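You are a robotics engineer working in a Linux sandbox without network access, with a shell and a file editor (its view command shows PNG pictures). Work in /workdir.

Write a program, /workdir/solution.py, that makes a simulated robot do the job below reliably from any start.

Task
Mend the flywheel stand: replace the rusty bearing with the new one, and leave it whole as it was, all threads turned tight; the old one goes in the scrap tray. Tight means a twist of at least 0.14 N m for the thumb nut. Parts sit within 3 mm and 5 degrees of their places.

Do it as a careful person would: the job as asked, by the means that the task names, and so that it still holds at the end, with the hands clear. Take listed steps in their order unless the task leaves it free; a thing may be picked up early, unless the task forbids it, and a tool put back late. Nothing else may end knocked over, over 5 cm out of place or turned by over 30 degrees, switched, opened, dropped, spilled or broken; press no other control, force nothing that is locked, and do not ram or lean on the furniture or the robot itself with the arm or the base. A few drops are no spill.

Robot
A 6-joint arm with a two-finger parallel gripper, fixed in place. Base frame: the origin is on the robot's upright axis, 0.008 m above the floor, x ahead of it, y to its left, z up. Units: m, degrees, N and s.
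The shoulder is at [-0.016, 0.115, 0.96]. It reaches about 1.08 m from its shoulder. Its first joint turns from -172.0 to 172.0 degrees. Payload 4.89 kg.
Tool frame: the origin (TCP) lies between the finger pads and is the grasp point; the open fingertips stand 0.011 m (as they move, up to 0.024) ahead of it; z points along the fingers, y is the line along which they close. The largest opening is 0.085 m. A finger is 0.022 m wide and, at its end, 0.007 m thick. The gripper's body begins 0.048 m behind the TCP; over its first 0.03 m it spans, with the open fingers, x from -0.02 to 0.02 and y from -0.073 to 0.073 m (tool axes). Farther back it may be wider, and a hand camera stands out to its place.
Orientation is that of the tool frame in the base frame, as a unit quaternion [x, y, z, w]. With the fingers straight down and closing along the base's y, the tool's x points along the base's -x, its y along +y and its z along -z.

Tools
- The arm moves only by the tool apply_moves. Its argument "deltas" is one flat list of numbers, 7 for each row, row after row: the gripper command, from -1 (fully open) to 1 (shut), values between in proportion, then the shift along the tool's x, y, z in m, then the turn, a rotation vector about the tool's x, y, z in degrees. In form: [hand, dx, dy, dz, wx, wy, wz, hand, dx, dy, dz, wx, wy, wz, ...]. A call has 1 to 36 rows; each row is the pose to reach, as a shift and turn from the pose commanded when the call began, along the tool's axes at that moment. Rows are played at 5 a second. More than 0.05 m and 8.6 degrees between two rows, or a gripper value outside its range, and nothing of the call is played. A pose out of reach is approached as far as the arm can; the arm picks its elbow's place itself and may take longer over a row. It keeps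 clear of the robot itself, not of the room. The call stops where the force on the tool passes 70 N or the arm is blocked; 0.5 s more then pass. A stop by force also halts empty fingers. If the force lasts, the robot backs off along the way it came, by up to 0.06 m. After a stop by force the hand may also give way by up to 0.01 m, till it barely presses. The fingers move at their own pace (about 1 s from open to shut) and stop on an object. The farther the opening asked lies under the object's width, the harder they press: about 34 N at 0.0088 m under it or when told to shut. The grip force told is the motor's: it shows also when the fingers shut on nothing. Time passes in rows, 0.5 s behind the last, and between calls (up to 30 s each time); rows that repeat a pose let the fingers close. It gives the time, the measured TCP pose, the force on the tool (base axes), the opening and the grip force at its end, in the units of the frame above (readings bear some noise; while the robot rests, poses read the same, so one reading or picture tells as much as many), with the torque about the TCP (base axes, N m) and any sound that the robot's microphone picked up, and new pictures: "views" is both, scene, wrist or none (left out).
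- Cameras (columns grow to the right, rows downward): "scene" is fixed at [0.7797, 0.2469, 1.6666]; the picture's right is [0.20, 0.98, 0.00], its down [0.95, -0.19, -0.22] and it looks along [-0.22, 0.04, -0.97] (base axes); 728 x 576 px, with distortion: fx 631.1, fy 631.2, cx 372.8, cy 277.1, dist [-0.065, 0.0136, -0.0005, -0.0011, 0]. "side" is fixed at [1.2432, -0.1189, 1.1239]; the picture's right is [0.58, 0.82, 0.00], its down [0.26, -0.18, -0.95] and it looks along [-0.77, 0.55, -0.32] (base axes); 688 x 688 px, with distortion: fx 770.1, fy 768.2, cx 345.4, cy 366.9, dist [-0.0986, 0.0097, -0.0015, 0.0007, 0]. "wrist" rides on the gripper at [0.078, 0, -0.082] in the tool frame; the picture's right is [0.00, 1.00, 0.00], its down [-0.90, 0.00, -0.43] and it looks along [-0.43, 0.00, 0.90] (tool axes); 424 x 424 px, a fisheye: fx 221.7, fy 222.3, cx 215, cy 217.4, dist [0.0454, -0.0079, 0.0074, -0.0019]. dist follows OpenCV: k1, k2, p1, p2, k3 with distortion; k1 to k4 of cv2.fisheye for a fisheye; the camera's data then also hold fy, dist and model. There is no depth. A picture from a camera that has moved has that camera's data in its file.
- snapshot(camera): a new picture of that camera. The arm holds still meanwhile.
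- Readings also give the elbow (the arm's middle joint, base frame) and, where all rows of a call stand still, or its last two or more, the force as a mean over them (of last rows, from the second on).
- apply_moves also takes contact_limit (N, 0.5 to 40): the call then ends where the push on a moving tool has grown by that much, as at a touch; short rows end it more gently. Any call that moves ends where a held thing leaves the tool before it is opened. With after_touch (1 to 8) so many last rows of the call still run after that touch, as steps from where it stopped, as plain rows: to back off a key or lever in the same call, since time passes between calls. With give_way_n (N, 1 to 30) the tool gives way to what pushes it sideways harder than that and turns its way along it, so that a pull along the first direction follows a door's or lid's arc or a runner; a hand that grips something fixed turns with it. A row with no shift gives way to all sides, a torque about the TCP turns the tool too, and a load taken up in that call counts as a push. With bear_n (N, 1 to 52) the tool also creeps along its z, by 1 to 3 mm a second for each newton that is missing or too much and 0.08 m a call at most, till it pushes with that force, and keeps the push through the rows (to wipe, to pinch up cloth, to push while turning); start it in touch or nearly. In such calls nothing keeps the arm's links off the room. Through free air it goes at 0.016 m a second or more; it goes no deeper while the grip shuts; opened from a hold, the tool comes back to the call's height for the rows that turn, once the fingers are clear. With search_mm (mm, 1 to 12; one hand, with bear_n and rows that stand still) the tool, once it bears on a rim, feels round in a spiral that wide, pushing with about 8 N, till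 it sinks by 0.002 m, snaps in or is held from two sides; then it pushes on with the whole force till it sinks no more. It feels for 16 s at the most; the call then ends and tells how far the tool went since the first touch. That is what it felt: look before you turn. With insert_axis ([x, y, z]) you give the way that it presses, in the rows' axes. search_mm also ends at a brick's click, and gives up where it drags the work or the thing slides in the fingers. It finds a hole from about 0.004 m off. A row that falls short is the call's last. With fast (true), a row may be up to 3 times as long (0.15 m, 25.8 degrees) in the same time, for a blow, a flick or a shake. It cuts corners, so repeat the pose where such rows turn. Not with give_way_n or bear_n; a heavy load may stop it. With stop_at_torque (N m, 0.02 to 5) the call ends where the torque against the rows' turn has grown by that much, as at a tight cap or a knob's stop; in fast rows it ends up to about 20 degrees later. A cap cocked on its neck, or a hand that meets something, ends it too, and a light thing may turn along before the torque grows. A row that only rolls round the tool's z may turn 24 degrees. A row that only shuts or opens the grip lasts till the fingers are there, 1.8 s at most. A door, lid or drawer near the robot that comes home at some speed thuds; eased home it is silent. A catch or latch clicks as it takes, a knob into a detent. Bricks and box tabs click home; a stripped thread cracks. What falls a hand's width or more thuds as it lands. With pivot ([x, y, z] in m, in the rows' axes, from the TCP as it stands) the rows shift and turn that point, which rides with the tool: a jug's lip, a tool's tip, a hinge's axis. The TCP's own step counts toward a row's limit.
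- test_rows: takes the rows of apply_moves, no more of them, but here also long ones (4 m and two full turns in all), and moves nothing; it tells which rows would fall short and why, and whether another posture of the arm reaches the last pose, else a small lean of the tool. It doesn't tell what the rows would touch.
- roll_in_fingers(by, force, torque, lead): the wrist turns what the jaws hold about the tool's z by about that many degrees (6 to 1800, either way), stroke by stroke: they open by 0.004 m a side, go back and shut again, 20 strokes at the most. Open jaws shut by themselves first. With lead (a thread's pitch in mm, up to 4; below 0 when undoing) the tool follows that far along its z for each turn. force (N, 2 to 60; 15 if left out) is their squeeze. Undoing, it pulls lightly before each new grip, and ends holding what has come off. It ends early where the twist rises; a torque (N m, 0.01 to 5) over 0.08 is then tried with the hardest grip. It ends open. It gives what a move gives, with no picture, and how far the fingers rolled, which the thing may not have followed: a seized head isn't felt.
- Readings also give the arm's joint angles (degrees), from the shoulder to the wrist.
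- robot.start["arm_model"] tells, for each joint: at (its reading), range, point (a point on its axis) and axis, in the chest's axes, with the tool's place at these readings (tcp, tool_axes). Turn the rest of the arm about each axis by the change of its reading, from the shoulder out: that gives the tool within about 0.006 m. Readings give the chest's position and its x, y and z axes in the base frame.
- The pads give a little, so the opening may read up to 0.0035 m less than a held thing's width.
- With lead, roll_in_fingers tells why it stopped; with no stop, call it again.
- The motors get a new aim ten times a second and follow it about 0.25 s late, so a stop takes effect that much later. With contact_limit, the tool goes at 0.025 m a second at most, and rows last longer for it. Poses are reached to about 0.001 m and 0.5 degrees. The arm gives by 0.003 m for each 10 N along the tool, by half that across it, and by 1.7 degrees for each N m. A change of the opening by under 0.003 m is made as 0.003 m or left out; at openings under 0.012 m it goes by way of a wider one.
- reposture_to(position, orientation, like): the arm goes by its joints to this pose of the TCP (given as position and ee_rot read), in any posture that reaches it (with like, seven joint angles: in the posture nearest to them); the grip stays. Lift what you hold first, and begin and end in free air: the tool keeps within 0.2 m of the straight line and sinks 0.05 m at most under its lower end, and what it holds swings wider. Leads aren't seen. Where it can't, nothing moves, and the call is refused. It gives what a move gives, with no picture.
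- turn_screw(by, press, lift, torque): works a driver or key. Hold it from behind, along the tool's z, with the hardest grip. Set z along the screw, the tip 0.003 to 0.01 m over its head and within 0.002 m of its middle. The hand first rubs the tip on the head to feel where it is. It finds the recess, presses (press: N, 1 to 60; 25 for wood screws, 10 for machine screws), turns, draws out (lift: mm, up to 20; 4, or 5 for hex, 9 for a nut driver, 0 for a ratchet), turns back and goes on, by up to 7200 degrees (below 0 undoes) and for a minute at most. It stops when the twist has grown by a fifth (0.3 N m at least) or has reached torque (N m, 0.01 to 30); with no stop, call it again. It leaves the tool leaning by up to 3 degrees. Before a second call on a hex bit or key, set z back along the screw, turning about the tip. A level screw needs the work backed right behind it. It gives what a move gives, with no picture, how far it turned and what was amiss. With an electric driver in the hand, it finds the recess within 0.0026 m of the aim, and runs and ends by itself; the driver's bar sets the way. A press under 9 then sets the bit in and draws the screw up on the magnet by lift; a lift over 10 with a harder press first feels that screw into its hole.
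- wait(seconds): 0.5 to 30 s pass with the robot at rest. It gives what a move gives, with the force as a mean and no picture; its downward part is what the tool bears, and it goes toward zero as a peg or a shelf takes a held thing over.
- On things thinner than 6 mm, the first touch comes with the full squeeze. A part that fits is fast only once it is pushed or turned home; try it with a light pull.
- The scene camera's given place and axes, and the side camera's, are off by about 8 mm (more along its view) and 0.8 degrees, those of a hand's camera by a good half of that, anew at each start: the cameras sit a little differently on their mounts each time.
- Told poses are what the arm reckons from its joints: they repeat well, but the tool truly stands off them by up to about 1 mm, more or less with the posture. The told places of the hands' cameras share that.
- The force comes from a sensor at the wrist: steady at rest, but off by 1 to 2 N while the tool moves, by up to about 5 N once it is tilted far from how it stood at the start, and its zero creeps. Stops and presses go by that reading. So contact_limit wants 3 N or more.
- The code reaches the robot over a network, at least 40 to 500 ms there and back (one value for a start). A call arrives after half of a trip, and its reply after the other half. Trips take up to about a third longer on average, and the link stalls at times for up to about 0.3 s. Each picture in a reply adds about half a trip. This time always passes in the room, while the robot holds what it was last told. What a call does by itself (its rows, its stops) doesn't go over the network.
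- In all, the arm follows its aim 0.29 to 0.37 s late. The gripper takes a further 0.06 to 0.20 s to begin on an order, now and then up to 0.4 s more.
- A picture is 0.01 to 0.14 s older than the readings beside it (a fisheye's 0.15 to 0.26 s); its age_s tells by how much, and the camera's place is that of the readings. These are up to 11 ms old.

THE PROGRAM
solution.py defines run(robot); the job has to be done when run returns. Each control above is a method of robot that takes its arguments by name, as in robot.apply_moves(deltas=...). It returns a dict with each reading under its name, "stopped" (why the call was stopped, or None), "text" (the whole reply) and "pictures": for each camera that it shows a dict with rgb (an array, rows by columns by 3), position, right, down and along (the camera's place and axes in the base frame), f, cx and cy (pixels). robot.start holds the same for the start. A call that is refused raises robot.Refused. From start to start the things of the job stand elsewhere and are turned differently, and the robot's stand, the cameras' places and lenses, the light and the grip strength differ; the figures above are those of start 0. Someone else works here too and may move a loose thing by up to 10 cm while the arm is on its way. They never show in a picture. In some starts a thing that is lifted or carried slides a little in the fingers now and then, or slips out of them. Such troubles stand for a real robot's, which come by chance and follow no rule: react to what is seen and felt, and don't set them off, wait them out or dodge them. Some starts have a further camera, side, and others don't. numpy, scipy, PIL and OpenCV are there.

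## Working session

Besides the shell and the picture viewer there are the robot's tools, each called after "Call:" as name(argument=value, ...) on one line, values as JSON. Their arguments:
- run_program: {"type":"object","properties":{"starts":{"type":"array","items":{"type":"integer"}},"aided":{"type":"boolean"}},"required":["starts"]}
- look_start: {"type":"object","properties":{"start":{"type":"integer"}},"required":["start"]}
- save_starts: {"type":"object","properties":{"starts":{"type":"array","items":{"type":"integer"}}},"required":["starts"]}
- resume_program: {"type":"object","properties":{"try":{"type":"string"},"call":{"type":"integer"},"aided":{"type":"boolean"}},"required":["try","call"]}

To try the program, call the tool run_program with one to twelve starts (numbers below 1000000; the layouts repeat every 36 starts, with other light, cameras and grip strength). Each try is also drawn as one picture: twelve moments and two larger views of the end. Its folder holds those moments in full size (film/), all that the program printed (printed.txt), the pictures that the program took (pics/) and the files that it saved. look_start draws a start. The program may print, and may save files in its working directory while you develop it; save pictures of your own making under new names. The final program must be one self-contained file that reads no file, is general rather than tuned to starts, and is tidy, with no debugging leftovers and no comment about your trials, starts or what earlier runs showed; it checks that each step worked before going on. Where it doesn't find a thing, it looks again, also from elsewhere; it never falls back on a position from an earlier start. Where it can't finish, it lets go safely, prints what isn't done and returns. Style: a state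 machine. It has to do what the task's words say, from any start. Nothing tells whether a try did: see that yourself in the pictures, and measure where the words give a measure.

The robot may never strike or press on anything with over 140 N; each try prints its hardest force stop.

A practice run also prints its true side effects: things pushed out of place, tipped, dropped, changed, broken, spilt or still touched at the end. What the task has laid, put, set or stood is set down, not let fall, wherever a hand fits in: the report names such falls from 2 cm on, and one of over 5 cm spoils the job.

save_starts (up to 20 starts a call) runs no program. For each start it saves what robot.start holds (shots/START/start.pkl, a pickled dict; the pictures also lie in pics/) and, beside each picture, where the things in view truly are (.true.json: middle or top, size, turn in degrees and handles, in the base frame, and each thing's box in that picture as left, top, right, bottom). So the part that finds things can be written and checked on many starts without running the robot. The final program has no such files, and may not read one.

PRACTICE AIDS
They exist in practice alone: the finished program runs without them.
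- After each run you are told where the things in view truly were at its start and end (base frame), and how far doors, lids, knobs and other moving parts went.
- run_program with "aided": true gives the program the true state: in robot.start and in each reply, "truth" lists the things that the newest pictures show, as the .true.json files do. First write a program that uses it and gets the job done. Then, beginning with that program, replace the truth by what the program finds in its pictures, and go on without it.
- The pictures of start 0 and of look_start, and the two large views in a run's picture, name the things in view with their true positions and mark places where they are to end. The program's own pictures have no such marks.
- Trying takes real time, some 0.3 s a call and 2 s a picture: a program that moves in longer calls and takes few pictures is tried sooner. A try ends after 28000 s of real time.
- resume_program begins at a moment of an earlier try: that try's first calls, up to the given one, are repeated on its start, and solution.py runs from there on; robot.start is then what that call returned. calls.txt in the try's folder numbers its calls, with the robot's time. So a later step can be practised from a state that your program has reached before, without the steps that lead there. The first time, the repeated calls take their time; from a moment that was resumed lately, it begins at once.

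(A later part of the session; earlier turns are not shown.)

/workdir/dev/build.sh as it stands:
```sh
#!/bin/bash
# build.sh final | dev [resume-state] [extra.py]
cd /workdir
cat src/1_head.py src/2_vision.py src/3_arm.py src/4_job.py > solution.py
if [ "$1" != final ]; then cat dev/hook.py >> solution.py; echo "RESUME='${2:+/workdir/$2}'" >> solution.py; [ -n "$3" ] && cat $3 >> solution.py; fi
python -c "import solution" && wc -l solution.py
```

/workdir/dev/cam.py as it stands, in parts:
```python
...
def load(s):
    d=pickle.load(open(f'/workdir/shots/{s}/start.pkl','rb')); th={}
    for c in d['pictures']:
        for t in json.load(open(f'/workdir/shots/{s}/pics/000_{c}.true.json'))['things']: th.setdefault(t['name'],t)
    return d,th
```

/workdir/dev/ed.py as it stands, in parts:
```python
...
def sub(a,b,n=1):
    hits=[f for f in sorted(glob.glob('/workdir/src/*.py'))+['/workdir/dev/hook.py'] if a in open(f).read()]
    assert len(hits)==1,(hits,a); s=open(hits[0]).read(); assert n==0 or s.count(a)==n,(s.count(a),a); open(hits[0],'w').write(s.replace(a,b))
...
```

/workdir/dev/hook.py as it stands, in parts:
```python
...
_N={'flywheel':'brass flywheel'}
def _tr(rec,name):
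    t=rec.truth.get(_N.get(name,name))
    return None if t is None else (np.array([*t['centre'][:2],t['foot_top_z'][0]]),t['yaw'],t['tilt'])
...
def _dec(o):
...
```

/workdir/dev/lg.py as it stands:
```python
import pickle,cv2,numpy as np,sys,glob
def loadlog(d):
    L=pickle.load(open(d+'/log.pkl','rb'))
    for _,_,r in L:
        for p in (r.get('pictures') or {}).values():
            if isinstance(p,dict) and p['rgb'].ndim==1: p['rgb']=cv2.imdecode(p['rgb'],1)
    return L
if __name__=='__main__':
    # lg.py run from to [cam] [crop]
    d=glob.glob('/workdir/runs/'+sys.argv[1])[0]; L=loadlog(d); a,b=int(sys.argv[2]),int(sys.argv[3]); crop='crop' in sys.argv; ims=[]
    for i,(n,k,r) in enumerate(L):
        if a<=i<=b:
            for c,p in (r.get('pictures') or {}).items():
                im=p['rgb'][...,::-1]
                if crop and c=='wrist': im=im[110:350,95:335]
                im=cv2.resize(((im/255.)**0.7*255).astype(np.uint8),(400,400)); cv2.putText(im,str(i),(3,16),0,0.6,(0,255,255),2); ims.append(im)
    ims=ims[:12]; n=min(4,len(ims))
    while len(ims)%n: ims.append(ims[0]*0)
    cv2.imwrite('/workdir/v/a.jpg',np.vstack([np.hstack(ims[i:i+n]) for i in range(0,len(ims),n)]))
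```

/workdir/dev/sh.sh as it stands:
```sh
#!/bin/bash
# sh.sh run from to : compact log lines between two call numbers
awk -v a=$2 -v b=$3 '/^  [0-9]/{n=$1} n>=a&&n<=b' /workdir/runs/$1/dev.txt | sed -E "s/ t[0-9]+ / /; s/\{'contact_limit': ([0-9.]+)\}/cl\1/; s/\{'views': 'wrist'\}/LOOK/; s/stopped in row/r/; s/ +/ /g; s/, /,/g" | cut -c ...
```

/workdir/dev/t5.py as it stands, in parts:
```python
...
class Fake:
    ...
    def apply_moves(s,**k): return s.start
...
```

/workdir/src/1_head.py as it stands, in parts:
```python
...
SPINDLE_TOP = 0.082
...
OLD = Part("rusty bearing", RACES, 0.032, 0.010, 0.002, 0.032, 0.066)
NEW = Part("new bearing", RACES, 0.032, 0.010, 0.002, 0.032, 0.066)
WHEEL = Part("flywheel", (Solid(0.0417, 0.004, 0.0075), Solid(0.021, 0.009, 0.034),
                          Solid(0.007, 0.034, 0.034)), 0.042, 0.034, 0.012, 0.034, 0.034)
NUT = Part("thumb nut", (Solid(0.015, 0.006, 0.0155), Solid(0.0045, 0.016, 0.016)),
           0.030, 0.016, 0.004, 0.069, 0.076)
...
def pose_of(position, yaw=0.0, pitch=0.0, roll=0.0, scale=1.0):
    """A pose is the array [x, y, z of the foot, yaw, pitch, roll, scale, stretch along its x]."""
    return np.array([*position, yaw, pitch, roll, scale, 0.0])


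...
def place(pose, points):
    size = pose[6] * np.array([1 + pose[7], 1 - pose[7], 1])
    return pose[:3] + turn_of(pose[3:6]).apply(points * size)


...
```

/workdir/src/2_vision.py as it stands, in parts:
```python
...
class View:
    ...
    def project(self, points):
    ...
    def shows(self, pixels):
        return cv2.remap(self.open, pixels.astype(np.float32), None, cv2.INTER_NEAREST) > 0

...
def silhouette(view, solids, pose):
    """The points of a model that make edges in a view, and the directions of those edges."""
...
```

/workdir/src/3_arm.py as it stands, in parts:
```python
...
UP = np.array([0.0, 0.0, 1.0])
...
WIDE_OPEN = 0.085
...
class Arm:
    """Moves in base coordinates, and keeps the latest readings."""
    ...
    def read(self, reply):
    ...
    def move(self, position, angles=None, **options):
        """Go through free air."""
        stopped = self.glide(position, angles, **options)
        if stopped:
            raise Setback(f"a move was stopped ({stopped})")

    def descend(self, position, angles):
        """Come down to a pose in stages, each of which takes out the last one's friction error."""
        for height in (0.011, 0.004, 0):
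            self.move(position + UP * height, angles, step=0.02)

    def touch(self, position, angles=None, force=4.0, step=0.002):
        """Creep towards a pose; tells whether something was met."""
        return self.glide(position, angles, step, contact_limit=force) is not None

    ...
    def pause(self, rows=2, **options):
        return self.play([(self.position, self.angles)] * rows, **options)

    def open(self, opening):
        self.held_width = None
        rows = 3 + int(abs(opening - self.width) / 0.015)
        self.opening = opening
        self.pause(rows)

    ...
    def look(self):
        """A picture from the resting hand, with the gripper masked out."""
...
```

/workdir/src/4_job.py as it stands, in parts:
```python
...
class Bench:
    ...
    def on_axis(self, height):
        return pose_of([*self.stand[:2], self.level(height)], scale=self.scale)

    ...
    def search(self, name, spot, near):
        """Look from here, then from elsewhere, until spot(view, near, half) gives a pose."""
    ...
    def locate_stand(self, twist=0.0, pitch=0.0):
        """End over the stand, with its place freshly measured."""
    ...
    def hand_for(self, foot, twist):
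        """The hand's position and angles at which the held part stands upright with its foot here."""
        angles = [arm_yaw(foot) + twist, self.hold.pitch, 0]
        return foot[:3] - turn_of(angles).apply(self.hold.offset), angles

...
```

```bash
cd /workdir && dev/sh.sh 014_start1 203 211; dev/sh.sh 014_start8 199 210; for s in 0 14 16; do sed -n '/== put on the nut/,/== tighten/p' runs/014_start$s/dev.txt | grep -E 'contact_l|^# ' | sed -E 's/ +/ /g' | cut -c1-140; grep -E '^# feel' runs/014_start$s/dev.txt | sed 's/.*nominal//' | xargs; done; echo; dev/sh.sh 014_start23 66 78; dev/sh.sh 014_start14 155 160
```

```text
 203 mv1 [249.8 876.7 878.8] [68.9 -0.2 0.1] j6 0.3 F [0.7,-0.5,-0.1] Tz 0.01 w28.4 38.5 
 204 mv1 [250.7 877.4 872. ] [69.4 -0.1 0.1] j6 -0.2 F [-0.1,-0.7,-1.2] Tz -0.02 w28.4 38.5 
 205 mv1 [250.4 877.3 868.3] [68.9 -0.1 0.1] j6 0.2 F [-0.3,-0.4,-0.8] Tz 0.0 w28.4 38.6 
 206 mv8 cl4 [250.2 877.2 864. ] [68.9 -0.1 0.1] j6 0.2 F [0.2,-0.6,-0.3] Tz 0.0 w28.4 38.9 r 5: TOUCH
 207 mv1 [250.5 877.1 868.7] [68.9 -0.1 0.1] j6 0.2 F [0.0,-0.7,-0.4] Tz -0.01 w28.4 38.4 
 208 mv8 cl4 [250.4 877.1 864.7] [69.2 0.1 -0.2] j6 -0.1 F [-0.2,-1.1,-0.2] Tz 0.0 w28.4 38.3 r 5: TOUCH
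 209 mv1 [250.4 877.3 868.4] [69.2 0.1 -0.2] j6 -0.1 F [0.2,-0.4,-0.5] Tz -0.01 w28.4 38.6 
 210 mv8 cl4 [250.3 877.4 864.5] [69.2 0.1 -0.2] j6 -0.1 F [-0.4,-0.2,-0.2] Tz -0.01 w28.4 38.7 r 5: TOUCH
 211 mv1 [250.3 877. 868.6] [69.2 0.1 -0.2] j6 -0.1 F [-0.2,-0.5,-0.9] Tz -0.02 w28.4 38.9 
!! put on the nut: the thumb nut does not go on the spindle
== put on the nut call 211 real 510
 199 mv5 [150.7 876.3 893.4] [75.2 -0. -0.3] j6 0.2 F [0.1,-0.2,-0.3] Tz 0.0 w29.1 38.0 
 200 mv2 LOOK [149.5 875.8 893.4] [75.2 -0. -0.3] j6 0.3 F [-0.04,-0.14,-0.44] Tz 0.01 w29.1 38.3 
# stand [0.1497 0.8759 0.7585 6.7995 0. 0. 0.9775 0. ] ERR [-0.3 0.9 0.5] mm true yaw 7.0 tilt 0
 201 mv2 LOOK [149.6 875.8 893.4] [75.2 -0. -0.3] j6 0.3 F [0.08,-0.05,-0.42] Tz 0.01 w29.1 37.9 
# held thumb nut [ 0.2 -0. -27.2] pitch 0.2 seen-hold [0.5 0.1 0.1 1.4] q 0.91 ERR [-0.2 -0. 0.2] mm true yaw 9.0 tilt 1
 202 mv1 [149.6 875.8 880.1] [75.7 0.4 0.3] j6 -0.4 F [-0.1,-0.8,-0.3] Tz 0.01 w29.1 37.7 
 203 mv1 [149.3 875.6 872.4] [75.2 -0. -0.3] j6 0.3 F [0.0,-0.2,-0.5] Tz 0.01 w29.1 37.9 
 204 mv1 [150.4 876.4 869.1] [75.8 0.4 0.3] j6 -0.5 F [0.2,-0.1,-0.6] Tz 0.01 w29.1 37.2 
 205 mv8 cl4 [150.3 875.3 864.8] [75.2 0.4 0.3] j6 0.1 F [-0.1,-0.6,-0.6] Tz 0.01 w29.1 38.2 r 5: TOUCH
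 206 mv1 [150.7 876.2 868.7] [75.2 0.4 0.3] j6 0.0 F [0.1,-0.1,-0.6] Tz 0.0 w29.1 37.8 
 207 mv8 cl4 [149.7 875.8 865.1] [75.2 0.2 0.1] j6 0.1 F [-0.2,-0.6,0.2] Tz 0.01 w29.1 38.0 r 5: TOUCH
 208 mv1 [149.6 875.6 869.2] [75.2 0.2 0.1] j6 0.1 F [-0.3,-0.2,-0.4] Tz 0.0 w29.1 38.4 
 209 mv8 cl4 [149.6 875.5 865.2] [75.2 0.2 0.1] j6 0.1 F [-0.1,-0.3,-0.3] Tz 0.01 w29.1 38.0 r 5: TOUCH
 210 mv1 [149.7 875.6 869.4] [75.2 0.2 0.1] j6 0.1 F [-0.4,-0.3,-0.8] Tz -0.01 w29.1 38.3 
!! put on the nut: the thumb nut does not go on the spindle
== put on the nut call 210 real 600
# stand [ 0.8126 0.4024 0.7519 118.9773 0. 0. 0.9407 0. ] ERR [-0.4 0.4 -0.1] mm true yaw -61.0 tilt 0
# held thumb nut [ -0.2 0. -27.4] pitch 0.0 seen-hold [0.2 0.1 0.1 1.1] q 0.86 ERR [-0.8 -0.1 -0. ] mm true yaw 61.0 tilt 1
 189 t513 mv8 {'contact_limit': 4} [812.3 402.4 855.2] [19.3 0.1 0.4] j6 -0.4 F [0.0, -0.8, 0.1] Tz 0.02 w28.1 33.6 stopped in row 5: TOUCH
 191 t516 mv8 {'contact_limit': 4} [811.7 402.3 851.8] [18.8 0.4 -0.2] j6 0.3 F [0.2, -0.1, 0.4] Tz 0.02 w28.1 33.8 stopped in row 6: TOUCH
45.2 86.7 86.9 73.6 93.5 85.2
# stand [ 0.2096 0.8059 0.7601 176.8036 0. 0. 0.9914 0. ] ERR [0.6 0.9 0.1] mm true yaw -3.0 tilt 0
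# held thumb nut [ -0.5 0. -28.4] pitch -0.4 seen-hold [ 0.3 0. -0. 1.6] q 0.79 ERR [-0.3 -0. -0.4] mm true yaw -5.0 tilt 0
 223 t537 mv8 {'contact_limit': 4} [209.4 806.4 868.7] [70.1 -0.5 -0.2] j6 0.0 F [-0.6, -1.3, 0.1] Tz 0.0 w29.7 40.1 stopped in row 5: TOUCH
 225 t540 mv8 {'contact_limit': 4} [209.5 805.8 863.1] [70. -0. 0.3] j6 -0.1 F [-0.2, -1.2, 1.2] Tz 0.01 w29.7 39.6 stopped in row 7: TOUCH
33.3 85.1 85.2 75.9 91.6 84.9
# stand [ 0.8867 0.2211 0.768 98.9615 0. 0. 0.9217 0. ] ERR [-0.3 0.1 0. ] mm true yaw -81.0 tilt 0
# held thumb nut [ -0.1 -0. -27.1] pitch 0.1 seen-hold [0.1 0.1 0.2 1.5] q 0.82 ERR [-1. -0. 0.2] mm true yaw 1.0 tilt 0
 255 t625 mv8 {'contact_limit': 4} [886.8 221.2 869.8] [6.1 0.1 0. ] j6 -0.1 F [0.4, 0.5, 0.9] Tz 0.02 w27.5 34.8 stopped in row 5: TOUCH
 257 t627 mv8 {'contact_limit': 4} [887.7 221.2 870.4] [6.1 0.1 0. ] j6 -0.1 F [0.3, 0.7, 0.8] Tz 0.02 w27.5 34.6 stopped in row 5: TOUCH
 259 t630 mv8 {'contact_limit': 4} [886.1 221.1 867. ] [5.6 0.1 0. ] j6 0.4 F [0.2, 0.1, 1.4] Tz 0.0 w27.5 34.8 stopped in row 6: TOUCH
37.6 86.6 86.7 76.2 94.1 85.2

 66 mv4 [732.6 567.9 900.9] [31.7 0.1 -0.2] j6 -0.3 F [0.24,-0.26,-0.32] Tz 0.0 w54.5 0.0 
 67 mv2 [732.4 567.6 871.8] [31.3 -0.1 0.3] j6 0.0 F [0.3,-0.2,0.1] Tz 0.0 w54.5 0.0 
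 68 mv1 [732.7 568.6 864. ] [31.3 0.2 -0.2] j6 0.2 F [0.9,-0.4,-0.6] Tz 0.0 w54.5 0.1 
 69 mv1 [732.8 567.4 859.7] [31.3 0.2 -0.2] j6 0.1 F [0.4,-0.6,-0.4] Tz 0.01 w54.5 0.1 
 70 mv9 cl5 [732.6 568.4 834.3] [31.3 0. 0.4] j6 0.1 F [0.3,-0.2,-0.7] Tz 0.01 w54.5 0.1 
 71 mv6 [732.8 568.2 834.6] [31.8 -0.1 0.2] j6 -0.4 F [1.03,-1.27,0.01] Tz 0.0 w41.2 36.7 
 72 mv2 LOOK [732.8 568.2 834.6] [31.8 -0.1 0.2] j6 -0.4 F [1.43,-1.61,0.23] Tz 0.0 w41.2 37.2 
# held flywheel [ -0.3 -0. -35.1] pitch -0.1 seen-hold [ 0. -0. -1. -3.2] q 0.80 ERR [-0.5 0.2 -0.5] mm true yaw -29.0 tilt 0
 73 mv15 cl30 [733.2 568.8 893.2] [31.8 0. 0.4] j6 -0.4 F [0.4,-0.2,-6.5] Tz -0.01 w41.2 36.7 
== park the flywheel call 73 real 328
 74 mv1 [732.5 569. 900.9] [31.8 0. 0.4] j6 -0.4 F [0.3,0.1,-6.0] Tz -0.01 w41.2 37.4 
 75 mv9 [475.9 732.7 899.5] [51.1 -0.3 -0.5] j6 0.3 F [0.3,0.0,-5.7] Tz 0.01 w40.7 37.0 
 76 mv4 [474.5 732.4 836.8] [51.1 -0.4 0.2] j6 0.2 F [0.2,0.4,-6.2] Tz 0.01 w40.7 36.9 
 77 mv15 cl4.0 [475.4 731.6 807.7] [51.6 0.1 -0.2] j6 -0.3 F [0.1,-0.5,-5.6] Tz 0.01 w40.7 37.0 r 12: TOUCH
!! park the flywheel: the flywheel did not come down where it should
== park the flywheel call 77 real 337
 78 mv8 [475.4 731.6 900.5] [51.6 0.2 -0.2] j6 -0.3 F [0.6,-0.3,-6.2] Tz -0.01 w40.7 37.5 
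 155 mv2 LOOK [372.1 750.5 895.8] [58. -0.1 -0.3] j6 0.0 F [0.08,-1.1,0.57] Tz 0.03 w84.8 0.1 
# locate flywheel [0.3725 0.7506 0.7601 0. 0. 0. 0.9882 0. ] (0.0,0.0) ERR [ 0.5 -0.4 0.1] mm true yaw -15.0 tilt 0
 156 mv5 [372.1 750.5 895.8] [58. -0.1 -0.3] j6 0.0 F [0.04,-1.1,0.57] Tz 0.03 w54.8 0.0 
 157 mv4 [372.5 750.9 832.1] [58. 0.1 0.2] j6 -0.1 F [-0.5,-0.9,1.1] Tz 0.02 w54.8 0.0 
 158 mv1 [372.3 750.8 825. ] [58. -0.1 -0.3] j6 0.0 F [0.5,-1.0,0.3] Tz 0.03 w54.8 0.1 
 159 mv1 [372.1 750. 820.9] [57.5 0.1 0.2] j6 0.4 F [-0.4,-0.7,1.0] Tz 0.03 w54.8 0.1 
 160 mv9 cl5 [373.5 750.1 806.8] [58. 0.1 0.3] j6 -0.3 F [0.0,-1.2,0.5] Tz 0.02 w54.8 0.0 r 8: TOUCH
!! fetch the flywheel: the fingers met something beside the flywheel
== fetch the flywheel call 160 real 424
```

```bash
cd /workdir && cat > dev/tr.py <<'EOF'
import sys; sys.path.insert(0,'/workdir/dev')
from lg import *
from scipy.spatial.transform import Rotation
# tr.py run name from to : true place of a thing, also in the hand's frame
L=pickle.load(open('/workdir/runs/'+sys.argv[1]+'/log.pkl','rb')); last=None
for i,(n,k,r) in enumerate(L):
    if int(sys.argv[3])<=i<=int(sys.argv[4]) and 'position' in r:
        for t in r.get('truth') or []:
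            if sys.argv[2] in t['name'] and 'centre' in t:
                H=Rotation.from_quat(r['ee_rot'])*Rotation.from_euler('y',180,degrees=True); o=(H.inv().apply(np.array(t['centre'])-r['position'])*1000).round(); cur=(t['centre'],t['tilt'])
                if cur!=last: print(i,t['centre'],'yaw',t['yaw'],'tilt',t['tilt'],'in hand',o)
                last=cur
EOF
python dev/tr.py 014_start23 brass 70 82; echo; python dev/tr.py 014_start14 brass 153 175; echo; python dev/tr.py 014_start16 brass 68 200; echo;  python dev/tr.py 014_start1 'new bear' 108 134; dev/sh.sh 014_start16 70 73 230; dev/sh.sh 014_start16 85 87 230
```

```text
153 [0.372, 0.751, 0.777] yaw -15.0 tilt 0 in hand [  -4.  -50. -118.]
157 [0.321, 0.778, 0.777] yaw -16.0 tilt 0 in hand [ -4.  58. -55.]
161 [0.318, 0.78, 0.777] yaw -16.0 tilt 0 in hand [ -4.  61. -30.]

72 [0.886, 0.221, 0.815] yaw -80.0 tilt 0 in hand [  0.  -0. -61.]
86 [0.887, 0.221, 0.885] yaw -80.0 tilt 0 in hand [  1.  -1. -18.]
87 [0.924, 0.093, 0.784] yaw -87.0 tilt 0 in hand [ -23.   36. -119.]
105 [0.924, 0.093, 0.885] yaw -87.0 tilt 0 in hand [  0.  -0. -18.]
106 [0.944, 0.054, 0.885] yaw -89.0 tilt 1 in hand [  0.  -0. -18.]
107 [0.945, 0.055, 0.819] yaw -89.0 tilt 0 in hand [  0.  -0. -18.]
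108 [0.944, 0.055, 0.784] yaw -89.0 tilt 0 in hand [  0.  -0. -17.]
185 [0.89, 0.065, 0.784] yaw -88.0 tilt 0 in hand [-55.   6. -53.]

108 [0.417, 0.846, 0.765] yaw -154.0 tilt 0 in hand [  3.   0. -22.]
111 [0.417, 0.845, 0.873] yaw -154.0 tilt 0 in hand [  3.   0. -22.]
112 [0.251, 0.879, 0.87] yaw -144.0 tilt 2 in hand [  3.   0. -26.]
115 [0.251, 0.878, 0.854] yaw -144.0 tilt 7 in hand [  3.   0. -26.]
116 [0.251, 0.878, 0.846] yaw -144.0 tilt 7 in hand [  3.   0. -26.]
117 [0.251, 0.878, 0.843] yaw -145.0 tilt 6 in hand [  3.   0. -26.]
118 [0.251, 0.88, 0.828] yaw -144.0 tilt 5 in hand [  3.   0. -25.]
119 [0.251, 0.879, 0.828] yaw -144.0 tilt 5 in hand [  3.   0. -25.]
120 [0.251, 0.879, 0.828] yaw -144.0 tilt 4 in hand [  3.   0. -25.]
123 [0.251, 0.877, 0.828] yaw -144.0 tilt 4 in hand [  4.   1. -25.]
124 [0.251, 0.876, 0.874] yaw -144.0 tilt 4 in hand [  4.   1. -26.]
125 [0.253, 0.882, 0.871] yaw 3.0 tilt 5 in hand [  3.   0. -25.]
126 [0.252, 0.882, 0.869] yaw 26.0 tilt 4 in hand [  4.  -0. -26.]
129 [0.251, 0.877, 0.862] yaw 26.0 tilt 2 in hand [  3.   0. -25.]
130 [0.251, 0.876, 0.858] yaw 26.0 tilt 2 in hand [  3.  -0. -26.]
131 [0.25, 0.875, 0.851] yaw 26.0 tilt 1 in hand [  4.   0. -25.]
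132 [0.251, 0.876, 0.826] yaw 26.0 tilt 1 in hand [  4.  -1. -25.]
 70 mv6 [885.2 221.2 832.9] [ 6. -0.2 0.1] j6 -0.1 F [0.18,0.0,0.63] Tz 0.03 w38.9 34.9 
 71 mv2 LOOK [885.2 221.2 832.9] [ 6. -0.2 0.1] j6 -0.1 F [0.24,-0.16,0.7] Tz 0.02 w38.9 35.2 
# held flywheel [ 0.5 -0. -33.6] pitch -0.2 seen-hold [ 0.8 0.2 -1.1 0.7] q 0.78 ERR [-0.2 0.3 -0.7] mm true yaw -81.0 tilt 0
 72 mv15 cl30 [885.6 221.3 875.7] [ 6. -0.2 0.1] j6 -0.1 F [0.1,-0.1,0.0] Tz 0.02 w26.5 0.2 r 12: the held thing left the tool
!! take off the flywheel: a part slipped out of the fingers
== take off the flywheel call 72 real 348
 73 mv6 [885.7 221.3 875.9] [ 6. -0.2 0.2] j6 -0.1 F [0.36,0.08,-0.11] Tz 0.03 w84.8 0.0 
 85 mv2 LOOK [885.8 221.2 833.4] [ 6. -0.1 -0. ] j6 -0.1 F [0.98,-0.14,0.57] Tz 0.01 w38.9 34.4 
# held flywheel [ -0.2 0. -33.9] pitch -0.1 seen-hold [-0.6 0.3 -0.8 -4.4] q 0.83 ERR [-0.3 0.2 0.5] mm true yaw -80.0 tilt 0
== park the flywheel call 85 real 365
 86 mv6 [886.3 221.5 902.7] [ 6. -0.1 0.1] j6 -0.1 F [0.8,0.0,-4.0] Tz 0.0 w38.9 34.7 
 87 mv6 [943.9 55.4 902.9] [-5. 0.1 -0.1] j6 -0.1 F [0.0,0.2,0.5] Tz 0.02 w26.8 0.1 r 6: the held thing left the tool
!! heard thud
!! park the flywheel: a part slipped out of the fingers
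== take off the flywheel call 87 real 369
```

```bash
cd /workdir && grep '== put on the nut' runs/014_start8/dev.txt | head -1; cat > dev/x.py <<'EOF'
def EXTRA(job,rec):
    arm=job.arm; job.locate_stand()
    g=1-2*arm.opening/WIDE_OPEN
    def raw(d,n=1): arm.read(rec.apply_moves(deltas=[g,*d]*n)); return np.r_[R0.apply(arm.position-p0)*1000,arm.angles-a0].round(1)
    arm.move(arm.position+UP*0.03); arm.move(arm.position-UP*0.004)
    for tag,d,n in (('x only',[-.00025,0,0,0,0,0],8),('z only',[0,0,.002,0,0,0],6),('x+z',[-.00025,0,.002,0,0,0],8),('y+z',[0,.00025,.002,0,0,0],8),('pitch',[0,0,0,0,0.15,0],6)):
        p0=arm.position.copy(); a0=arm.angles.copy(); R0=arm.turn.inv()
        print(tag,' '.join(str(raw(d)[[0,1,2,4,5]].tolist()).replace(' ','') for i in range(n)))
    for off in ((0.0007,0),(0,-0.0015),(-0.002,0.0015)):
        p,a=job.hand_for(job.on_axis(SPINDLE_TOP+0.002),0); arm.descend(p+[*off,0],a); arm.touch(arm.position-UP*0.01); z=arm.position[2]
        r=arm.pause(2,bear_n=6,search_mm=4); print(off,'sank %.1f'%((z-arm.position[2])*1000),((arm.position-p)*1000).round(1),arm.force,r['clock'],r['stopped'],[l for l in r['text'].split('\n') if l.split(':')[0] not in ('clock','position','ee_rot','force','torque','gripper_width','grasp_force','joint angles','elbow','chest position','chest axes','mean force') and 'joints allow' not in l and 'tru' not in l[:6]][:3])
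        arm.move(arm.position+UP*0.02,step=0.004); print(((arm.position-p)*1000).round(1),_tr(rec,'flywheel stand base'))
EOF
n=$(grep '== put on the nut' runs/014_start8/dev.txt | head -1 | awk '{print $7}'); dev/build.sh dev runs/014_start8/state$n.pkl dev/x.py
```

```text
== put on the nut call 197 real 580
1195 solution.py
```

Call:
resume_program(try="014_start8", call=197, aided=true)

```text
start 8: the program ran to its end; ended at 639 s after 60 calls; force stops 0; side effects: fw nut is still touched; picture: runs/015_start8/film.png
truly, at the start (base frame, m): flywheel stand base middle [0.15, 0.875, 0.799], turned 7.0 degrees; new bearing middle [0.36, 0.919, 0.763], turned -69.0 degrees; brass flywheel middle [0.15, 0.875, 0.808], turned 7.0 degrees; thumb nut middle [0.15, 0.875, 0.834], turned 7.0 degrees; scrap top [-0.015, 0.871, 0.762], turned 1.0 degrees
truly, at the end (base frame, m): flywheel stand base middle [0.15, 0.875, 0.799], turned 7.0 degrees; new bearing middle [0.15, 0.875, 0.795], turned -57.0 degrees; brass flywheel middle [0.15, 0.876, 0.808], turned 6.0 degrees; thumb nut middle [0.15, 0.875, 0.863], turned 9.0 degrees; rusty bearing middle [-0.017, 0.872, 0.767], turned -67.0 degrees; scrap top [-0.015, 0.871, 0.762], turned 1.0 degrees; stapler arm middle [0.069, 1.021, 0.797], turned to -0.0 degrees (shut 0.0, open 9.0); scrap tray middle [-0.015, 0.871, 0.767], turned 1.0 degrees; stapler middle [0.068, 1.02, 0.773], turned 73.0 degrees; pencil sharpener crank middle [0.209, 1.102, 0.829], turned to 0.0 degrees (shut 0.0, open 360.0); filament spool middle [-0.019, 1.056, 0.778], turned 43.0 degrees; plywood offcut middle [0.108, 1.122, 0.761], turned 78.0 degrees; expired gym card middle [0.293, 1.101, 0.806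], turned 93.0 degrees; pencil clamp middle [0.215, 1.158, 0.866], slid to 0.02 (shut 0.0, open 0.02); expired bus card middle [0.326, 1.103, 0.806], turned 93.0 degrees; card rack middle [0.324, 1.103, 0.773], turned 3.0 degrees
truly, parts that move: stapler arm turns from 0 (shut) to 9 (open) degrees: -0 at the start, -0 to -0 on the way, -0 at the end; pencil sharpener crank turns from 0 (shut) to 360 (open) degrees: 0 at the start, 0 to 0 on the way, 0 at the end; filament printer switch turns from -11 (shut) to 11 (open) degrees: -11 at the start, -11 to -11 on the way, -11 at the end; filament printer start button slides from 0 (shut) to 2 (open) mm: -0 at the start, -0 to -0 on the way, -0 at the end; pencil clamp slides from 0 (shut) to 20 (open) mm: 20 at the start, 20 to 20 on the way, 20 at the end; pens drawer slides from 0 (shut) to 404 (open) mm: 27.9 at the start, 27.9 to 27.9 on the way, 27.9 at the end; battery test button slides from 0 (shut) to 2 (open) mm: -0 at the start, -0 to -0 on the way, -0 at the end
x only [0.1,0.0,0.2,0.0,0.0] [0.1,0.0,0.2,0.0,0.0] [0.1,0.0,0.2,0.0,0.0] [1.0,-0.7,0.1,0.0,0.0] [1.0,-0.6,0.2,0.0,0.0] [1.0,-0.6,0.1,0.0,0.0] [1.0,-0.6,0.1,0.0,0.0] [1.0,-0.6,0.1,0.0,0.0]
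z only [1.0,-0.1,-1.9,0.0,0.0] [0.8,0.0,-3.7,0.0,0.0] [1.0,0.1,-5.3,0.0,0.0] [0.6,-0.0,-7.5,0.0,0.0] [0.8,-0.0,-9.5,0.0,0.0] [0.8,0.1,-12.1,0.0,0.0]
x+z [-0.1,-0.1,-1.6,0.0,0.0] [-0.0,0.0,-4.0,0.0,0.0] [-0.1,-0.2,-5.0,0.0,0.0] [0.8,-0.3,-7.2,0.0,0.0] [0.7,-0.3,-9.1,0.0,0.0] [0.9,-0.1,-11.6,0.0,0.0] [0.9,-0.1,-13.3,0.0,0.0] [0.7,-0.2,-15.8,0.0,0.0]
y+z [0.2,1.2,-2.0,0.0,0.0] [0.3,1.2,-3.3,0.0,0.0] [0.3,1.1,-5.2,0.0,0.0] [0.1,1.2,-7.3,0.0,0.0] [0.3,1.3,-9.2,0.0,0.0] [0.2,1.4,-11.5,0.0,0.0] [0.6,2.3,-13.4,0.0,0.0] [0.5,2.4,-15.5,0.0,0.0]
pitch [0.0,-0.0,0.1,0.0,0.0] [0.1,-0.1,-0.1,0.6,0.0] [0.1,-0.1,-0.0,0.6,0.0] [0.1,-0.1,-0.0,0.6,0.0] [0.1,-0.1,-0.0,0.6,0.0] [0.2,-0.0,0.1,1.0,0.2]
(0.0007, 0) sank 3.7 [ 0.3 -1.1 -5.8] [-0.46 -0.79  4.93] 612.8 stopped in row 2: it sank and bears again, or is held from two sides; the commanded pose is now the measured one ['the tool went since the first touch: [-0.0003, -0.0012, -0.0038]', 'stopped in row 2: it sank and bears again, or is held from two sides; the commanded pose is now the measured one']
[-0.1 -1.  14.2] (array([0.15 , 0.875, 0.758]), 7.0, 0)
(0, -0.0015) sank 2.7 [ 0.  -1.1 -5.7] [1.32 1.17 4.86] 622.7 stopped in row 2: it sank and bears again, or is held from two sides; the commanded pose is now the measured one ['the tool went since the first touch: [0.0, 0.0002, 0.0]', 'stopped in row 2: it sank and bears again, or is held from two sides; the commanded pose is now the measured one']
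[ 0. -1. 14.] (array([0.15 , 0.875, 0.758]), 7.0, 0)
(-0.002, 0.0015) sank 4.9 [ 0.  -1.6 -5.9] [ 1.06 -0.67  5.3 ] 637.0 stopped in row 2: it sank and bears again, or is held from two sides; the commanded pose is now the measured one ['the tool went since the first touch: [0.0028, -0.0025, -0.0049]', 'stopped in row 2: it sank and bears again, or is held from two sides; the commanded pose is now the measured one']
[ 0.  -1.2 14.2] (array([0.15 , 0.875, 0.758]), 7.0, 0)
```

```bash
cd /workdir && cat > dev/rp.py <<'EOF'
import sys,glob,re,pickle,time; sys.path.insert(0,'/workdir/dev')
from lg import loadlog
exec(''.join(open(f).read() for f in sorted(glob.glob('/workdir/src/*.py')))+open('/workdir/dev/hook.py').read())
np.set_printoptions(precision=1,suppress=True,linewidth=170)
class Fake:
    def __init__(s,r): s.start=r
    def apply_moves(s,**k): return s.start
def arm_at(r,m):
    a=Arm(Fake(r)); a.mount=m; return a
def last_state(d):
    f=max(glob.glob(d+'/state*.pkl'),key=lambda f:int(f.split('state')[-1][:-4])); n,j,a=pickle.load(open(f,'rb')); return _dec(j),a
def events(d,tag):
    n=0
    for l in open(d+'/dev.txt'):
        if re.match(r'  \d+ ',l): n=int(l.split()[0])
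        elif l.startswith(tag): yield n,l
def part_in(l): return [p for p in (OLD,NEW,WHEEL,NUT) if p.name in l][0]
def true_pose(r,part,s):
    for t in r.get('truth') or []:
        if t['name']==_N.get(part.name,part.name): return pose_of([*t['centre'][:2],t['centre'][2]-part.height*s/2],scale=s),t['tilt']
    return None,None
def overlay(v,solids,pose,half=50,out=400,label=''):
    c=v.project(place(pose,np.array([0,0,solids[-1].high/2]))).round().astype(int); k=out/(2*half)
    im=cv2.warpAffine(v.rgb[...,::-1],np.array([[k,0,-k*(c[0]-half)],[0,k,-k*(c[1]-half)]],float),(out,out),flags=cv2.INTER_CUBIC); im=((im.clip(0,255)/255)**0.6*255).astype(np.uint8)
    for p in v.project(place(pose,silhouette(v,solids,pose)[0])):
        cv2.circle(im,tuple(np.rint((p-c+half)*k).astype(int)),1,(0,255,0) if v.shows(p[None,None])[0,0] else (255,0,0),-1)
    cv2.putText(im,label,(3,14),0,0.5,(0,255,255),1); return im
def sheet(ims,n):
    ims=list(ims)
    while len(ims)%n: ims.append(ims[0]*0)
    cv2.imwrite('/workdir/v/a.jpg',np.vstack([np.hstack(ims[i:i+n]) for i in range(0,len(ims),n)]))
EOF
cat > dev/t6.py <<'EOF'
from rp import *
data=[]
for d in sorted(glob.glob('/workdir/runs/014_*')):
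    L=loadlog(d); j,a=last_state(d); s=j['stand'][6]; prev=None
    for n,l in events(d,'# held'):
        p=part_in(l); off=np.array(re.search(r'\[(.*?)\]',l).group(1).split(),float)/1000; pitch=float(re.search(r'pitch (\S+)',l).group(1))
        arm=arm_at(L[n][2],a['mount']); pose=pose_of(arm.position+arm.turn.apply(off),arm.angles[0],arm.angles[1]-pitch,arm.angles[2],s)
        fresh=len(L[n-1][1].get('deltas',[]))==42 and L[n-2][0]!='roll_in_fingers'
        if fresh: data.append((p.name,arm.look(),pose,d[-2:]+' %d'%n))
pickle.dump([(n,v.picture,v.open,v.origin,v.axes,p,l) for n,v,p,l in data],open('/workdir/dev/fresh.pkl','wb'))
ims=[]
for p in (WHEEL,NEW,OLD,NUT):
    D=[x for x in data if x[0]==p.name]; print(len(D))
    ims+=[overlay(v,p.solids,pose,80 if p is WHEEL else 42,380,l) for _,v,pose,l in (D[::max(1,len(D)//4)])[:4]]
sheet(ims,4)
EOF
python dev/t6.py
```

```text
13
5
5
5
```

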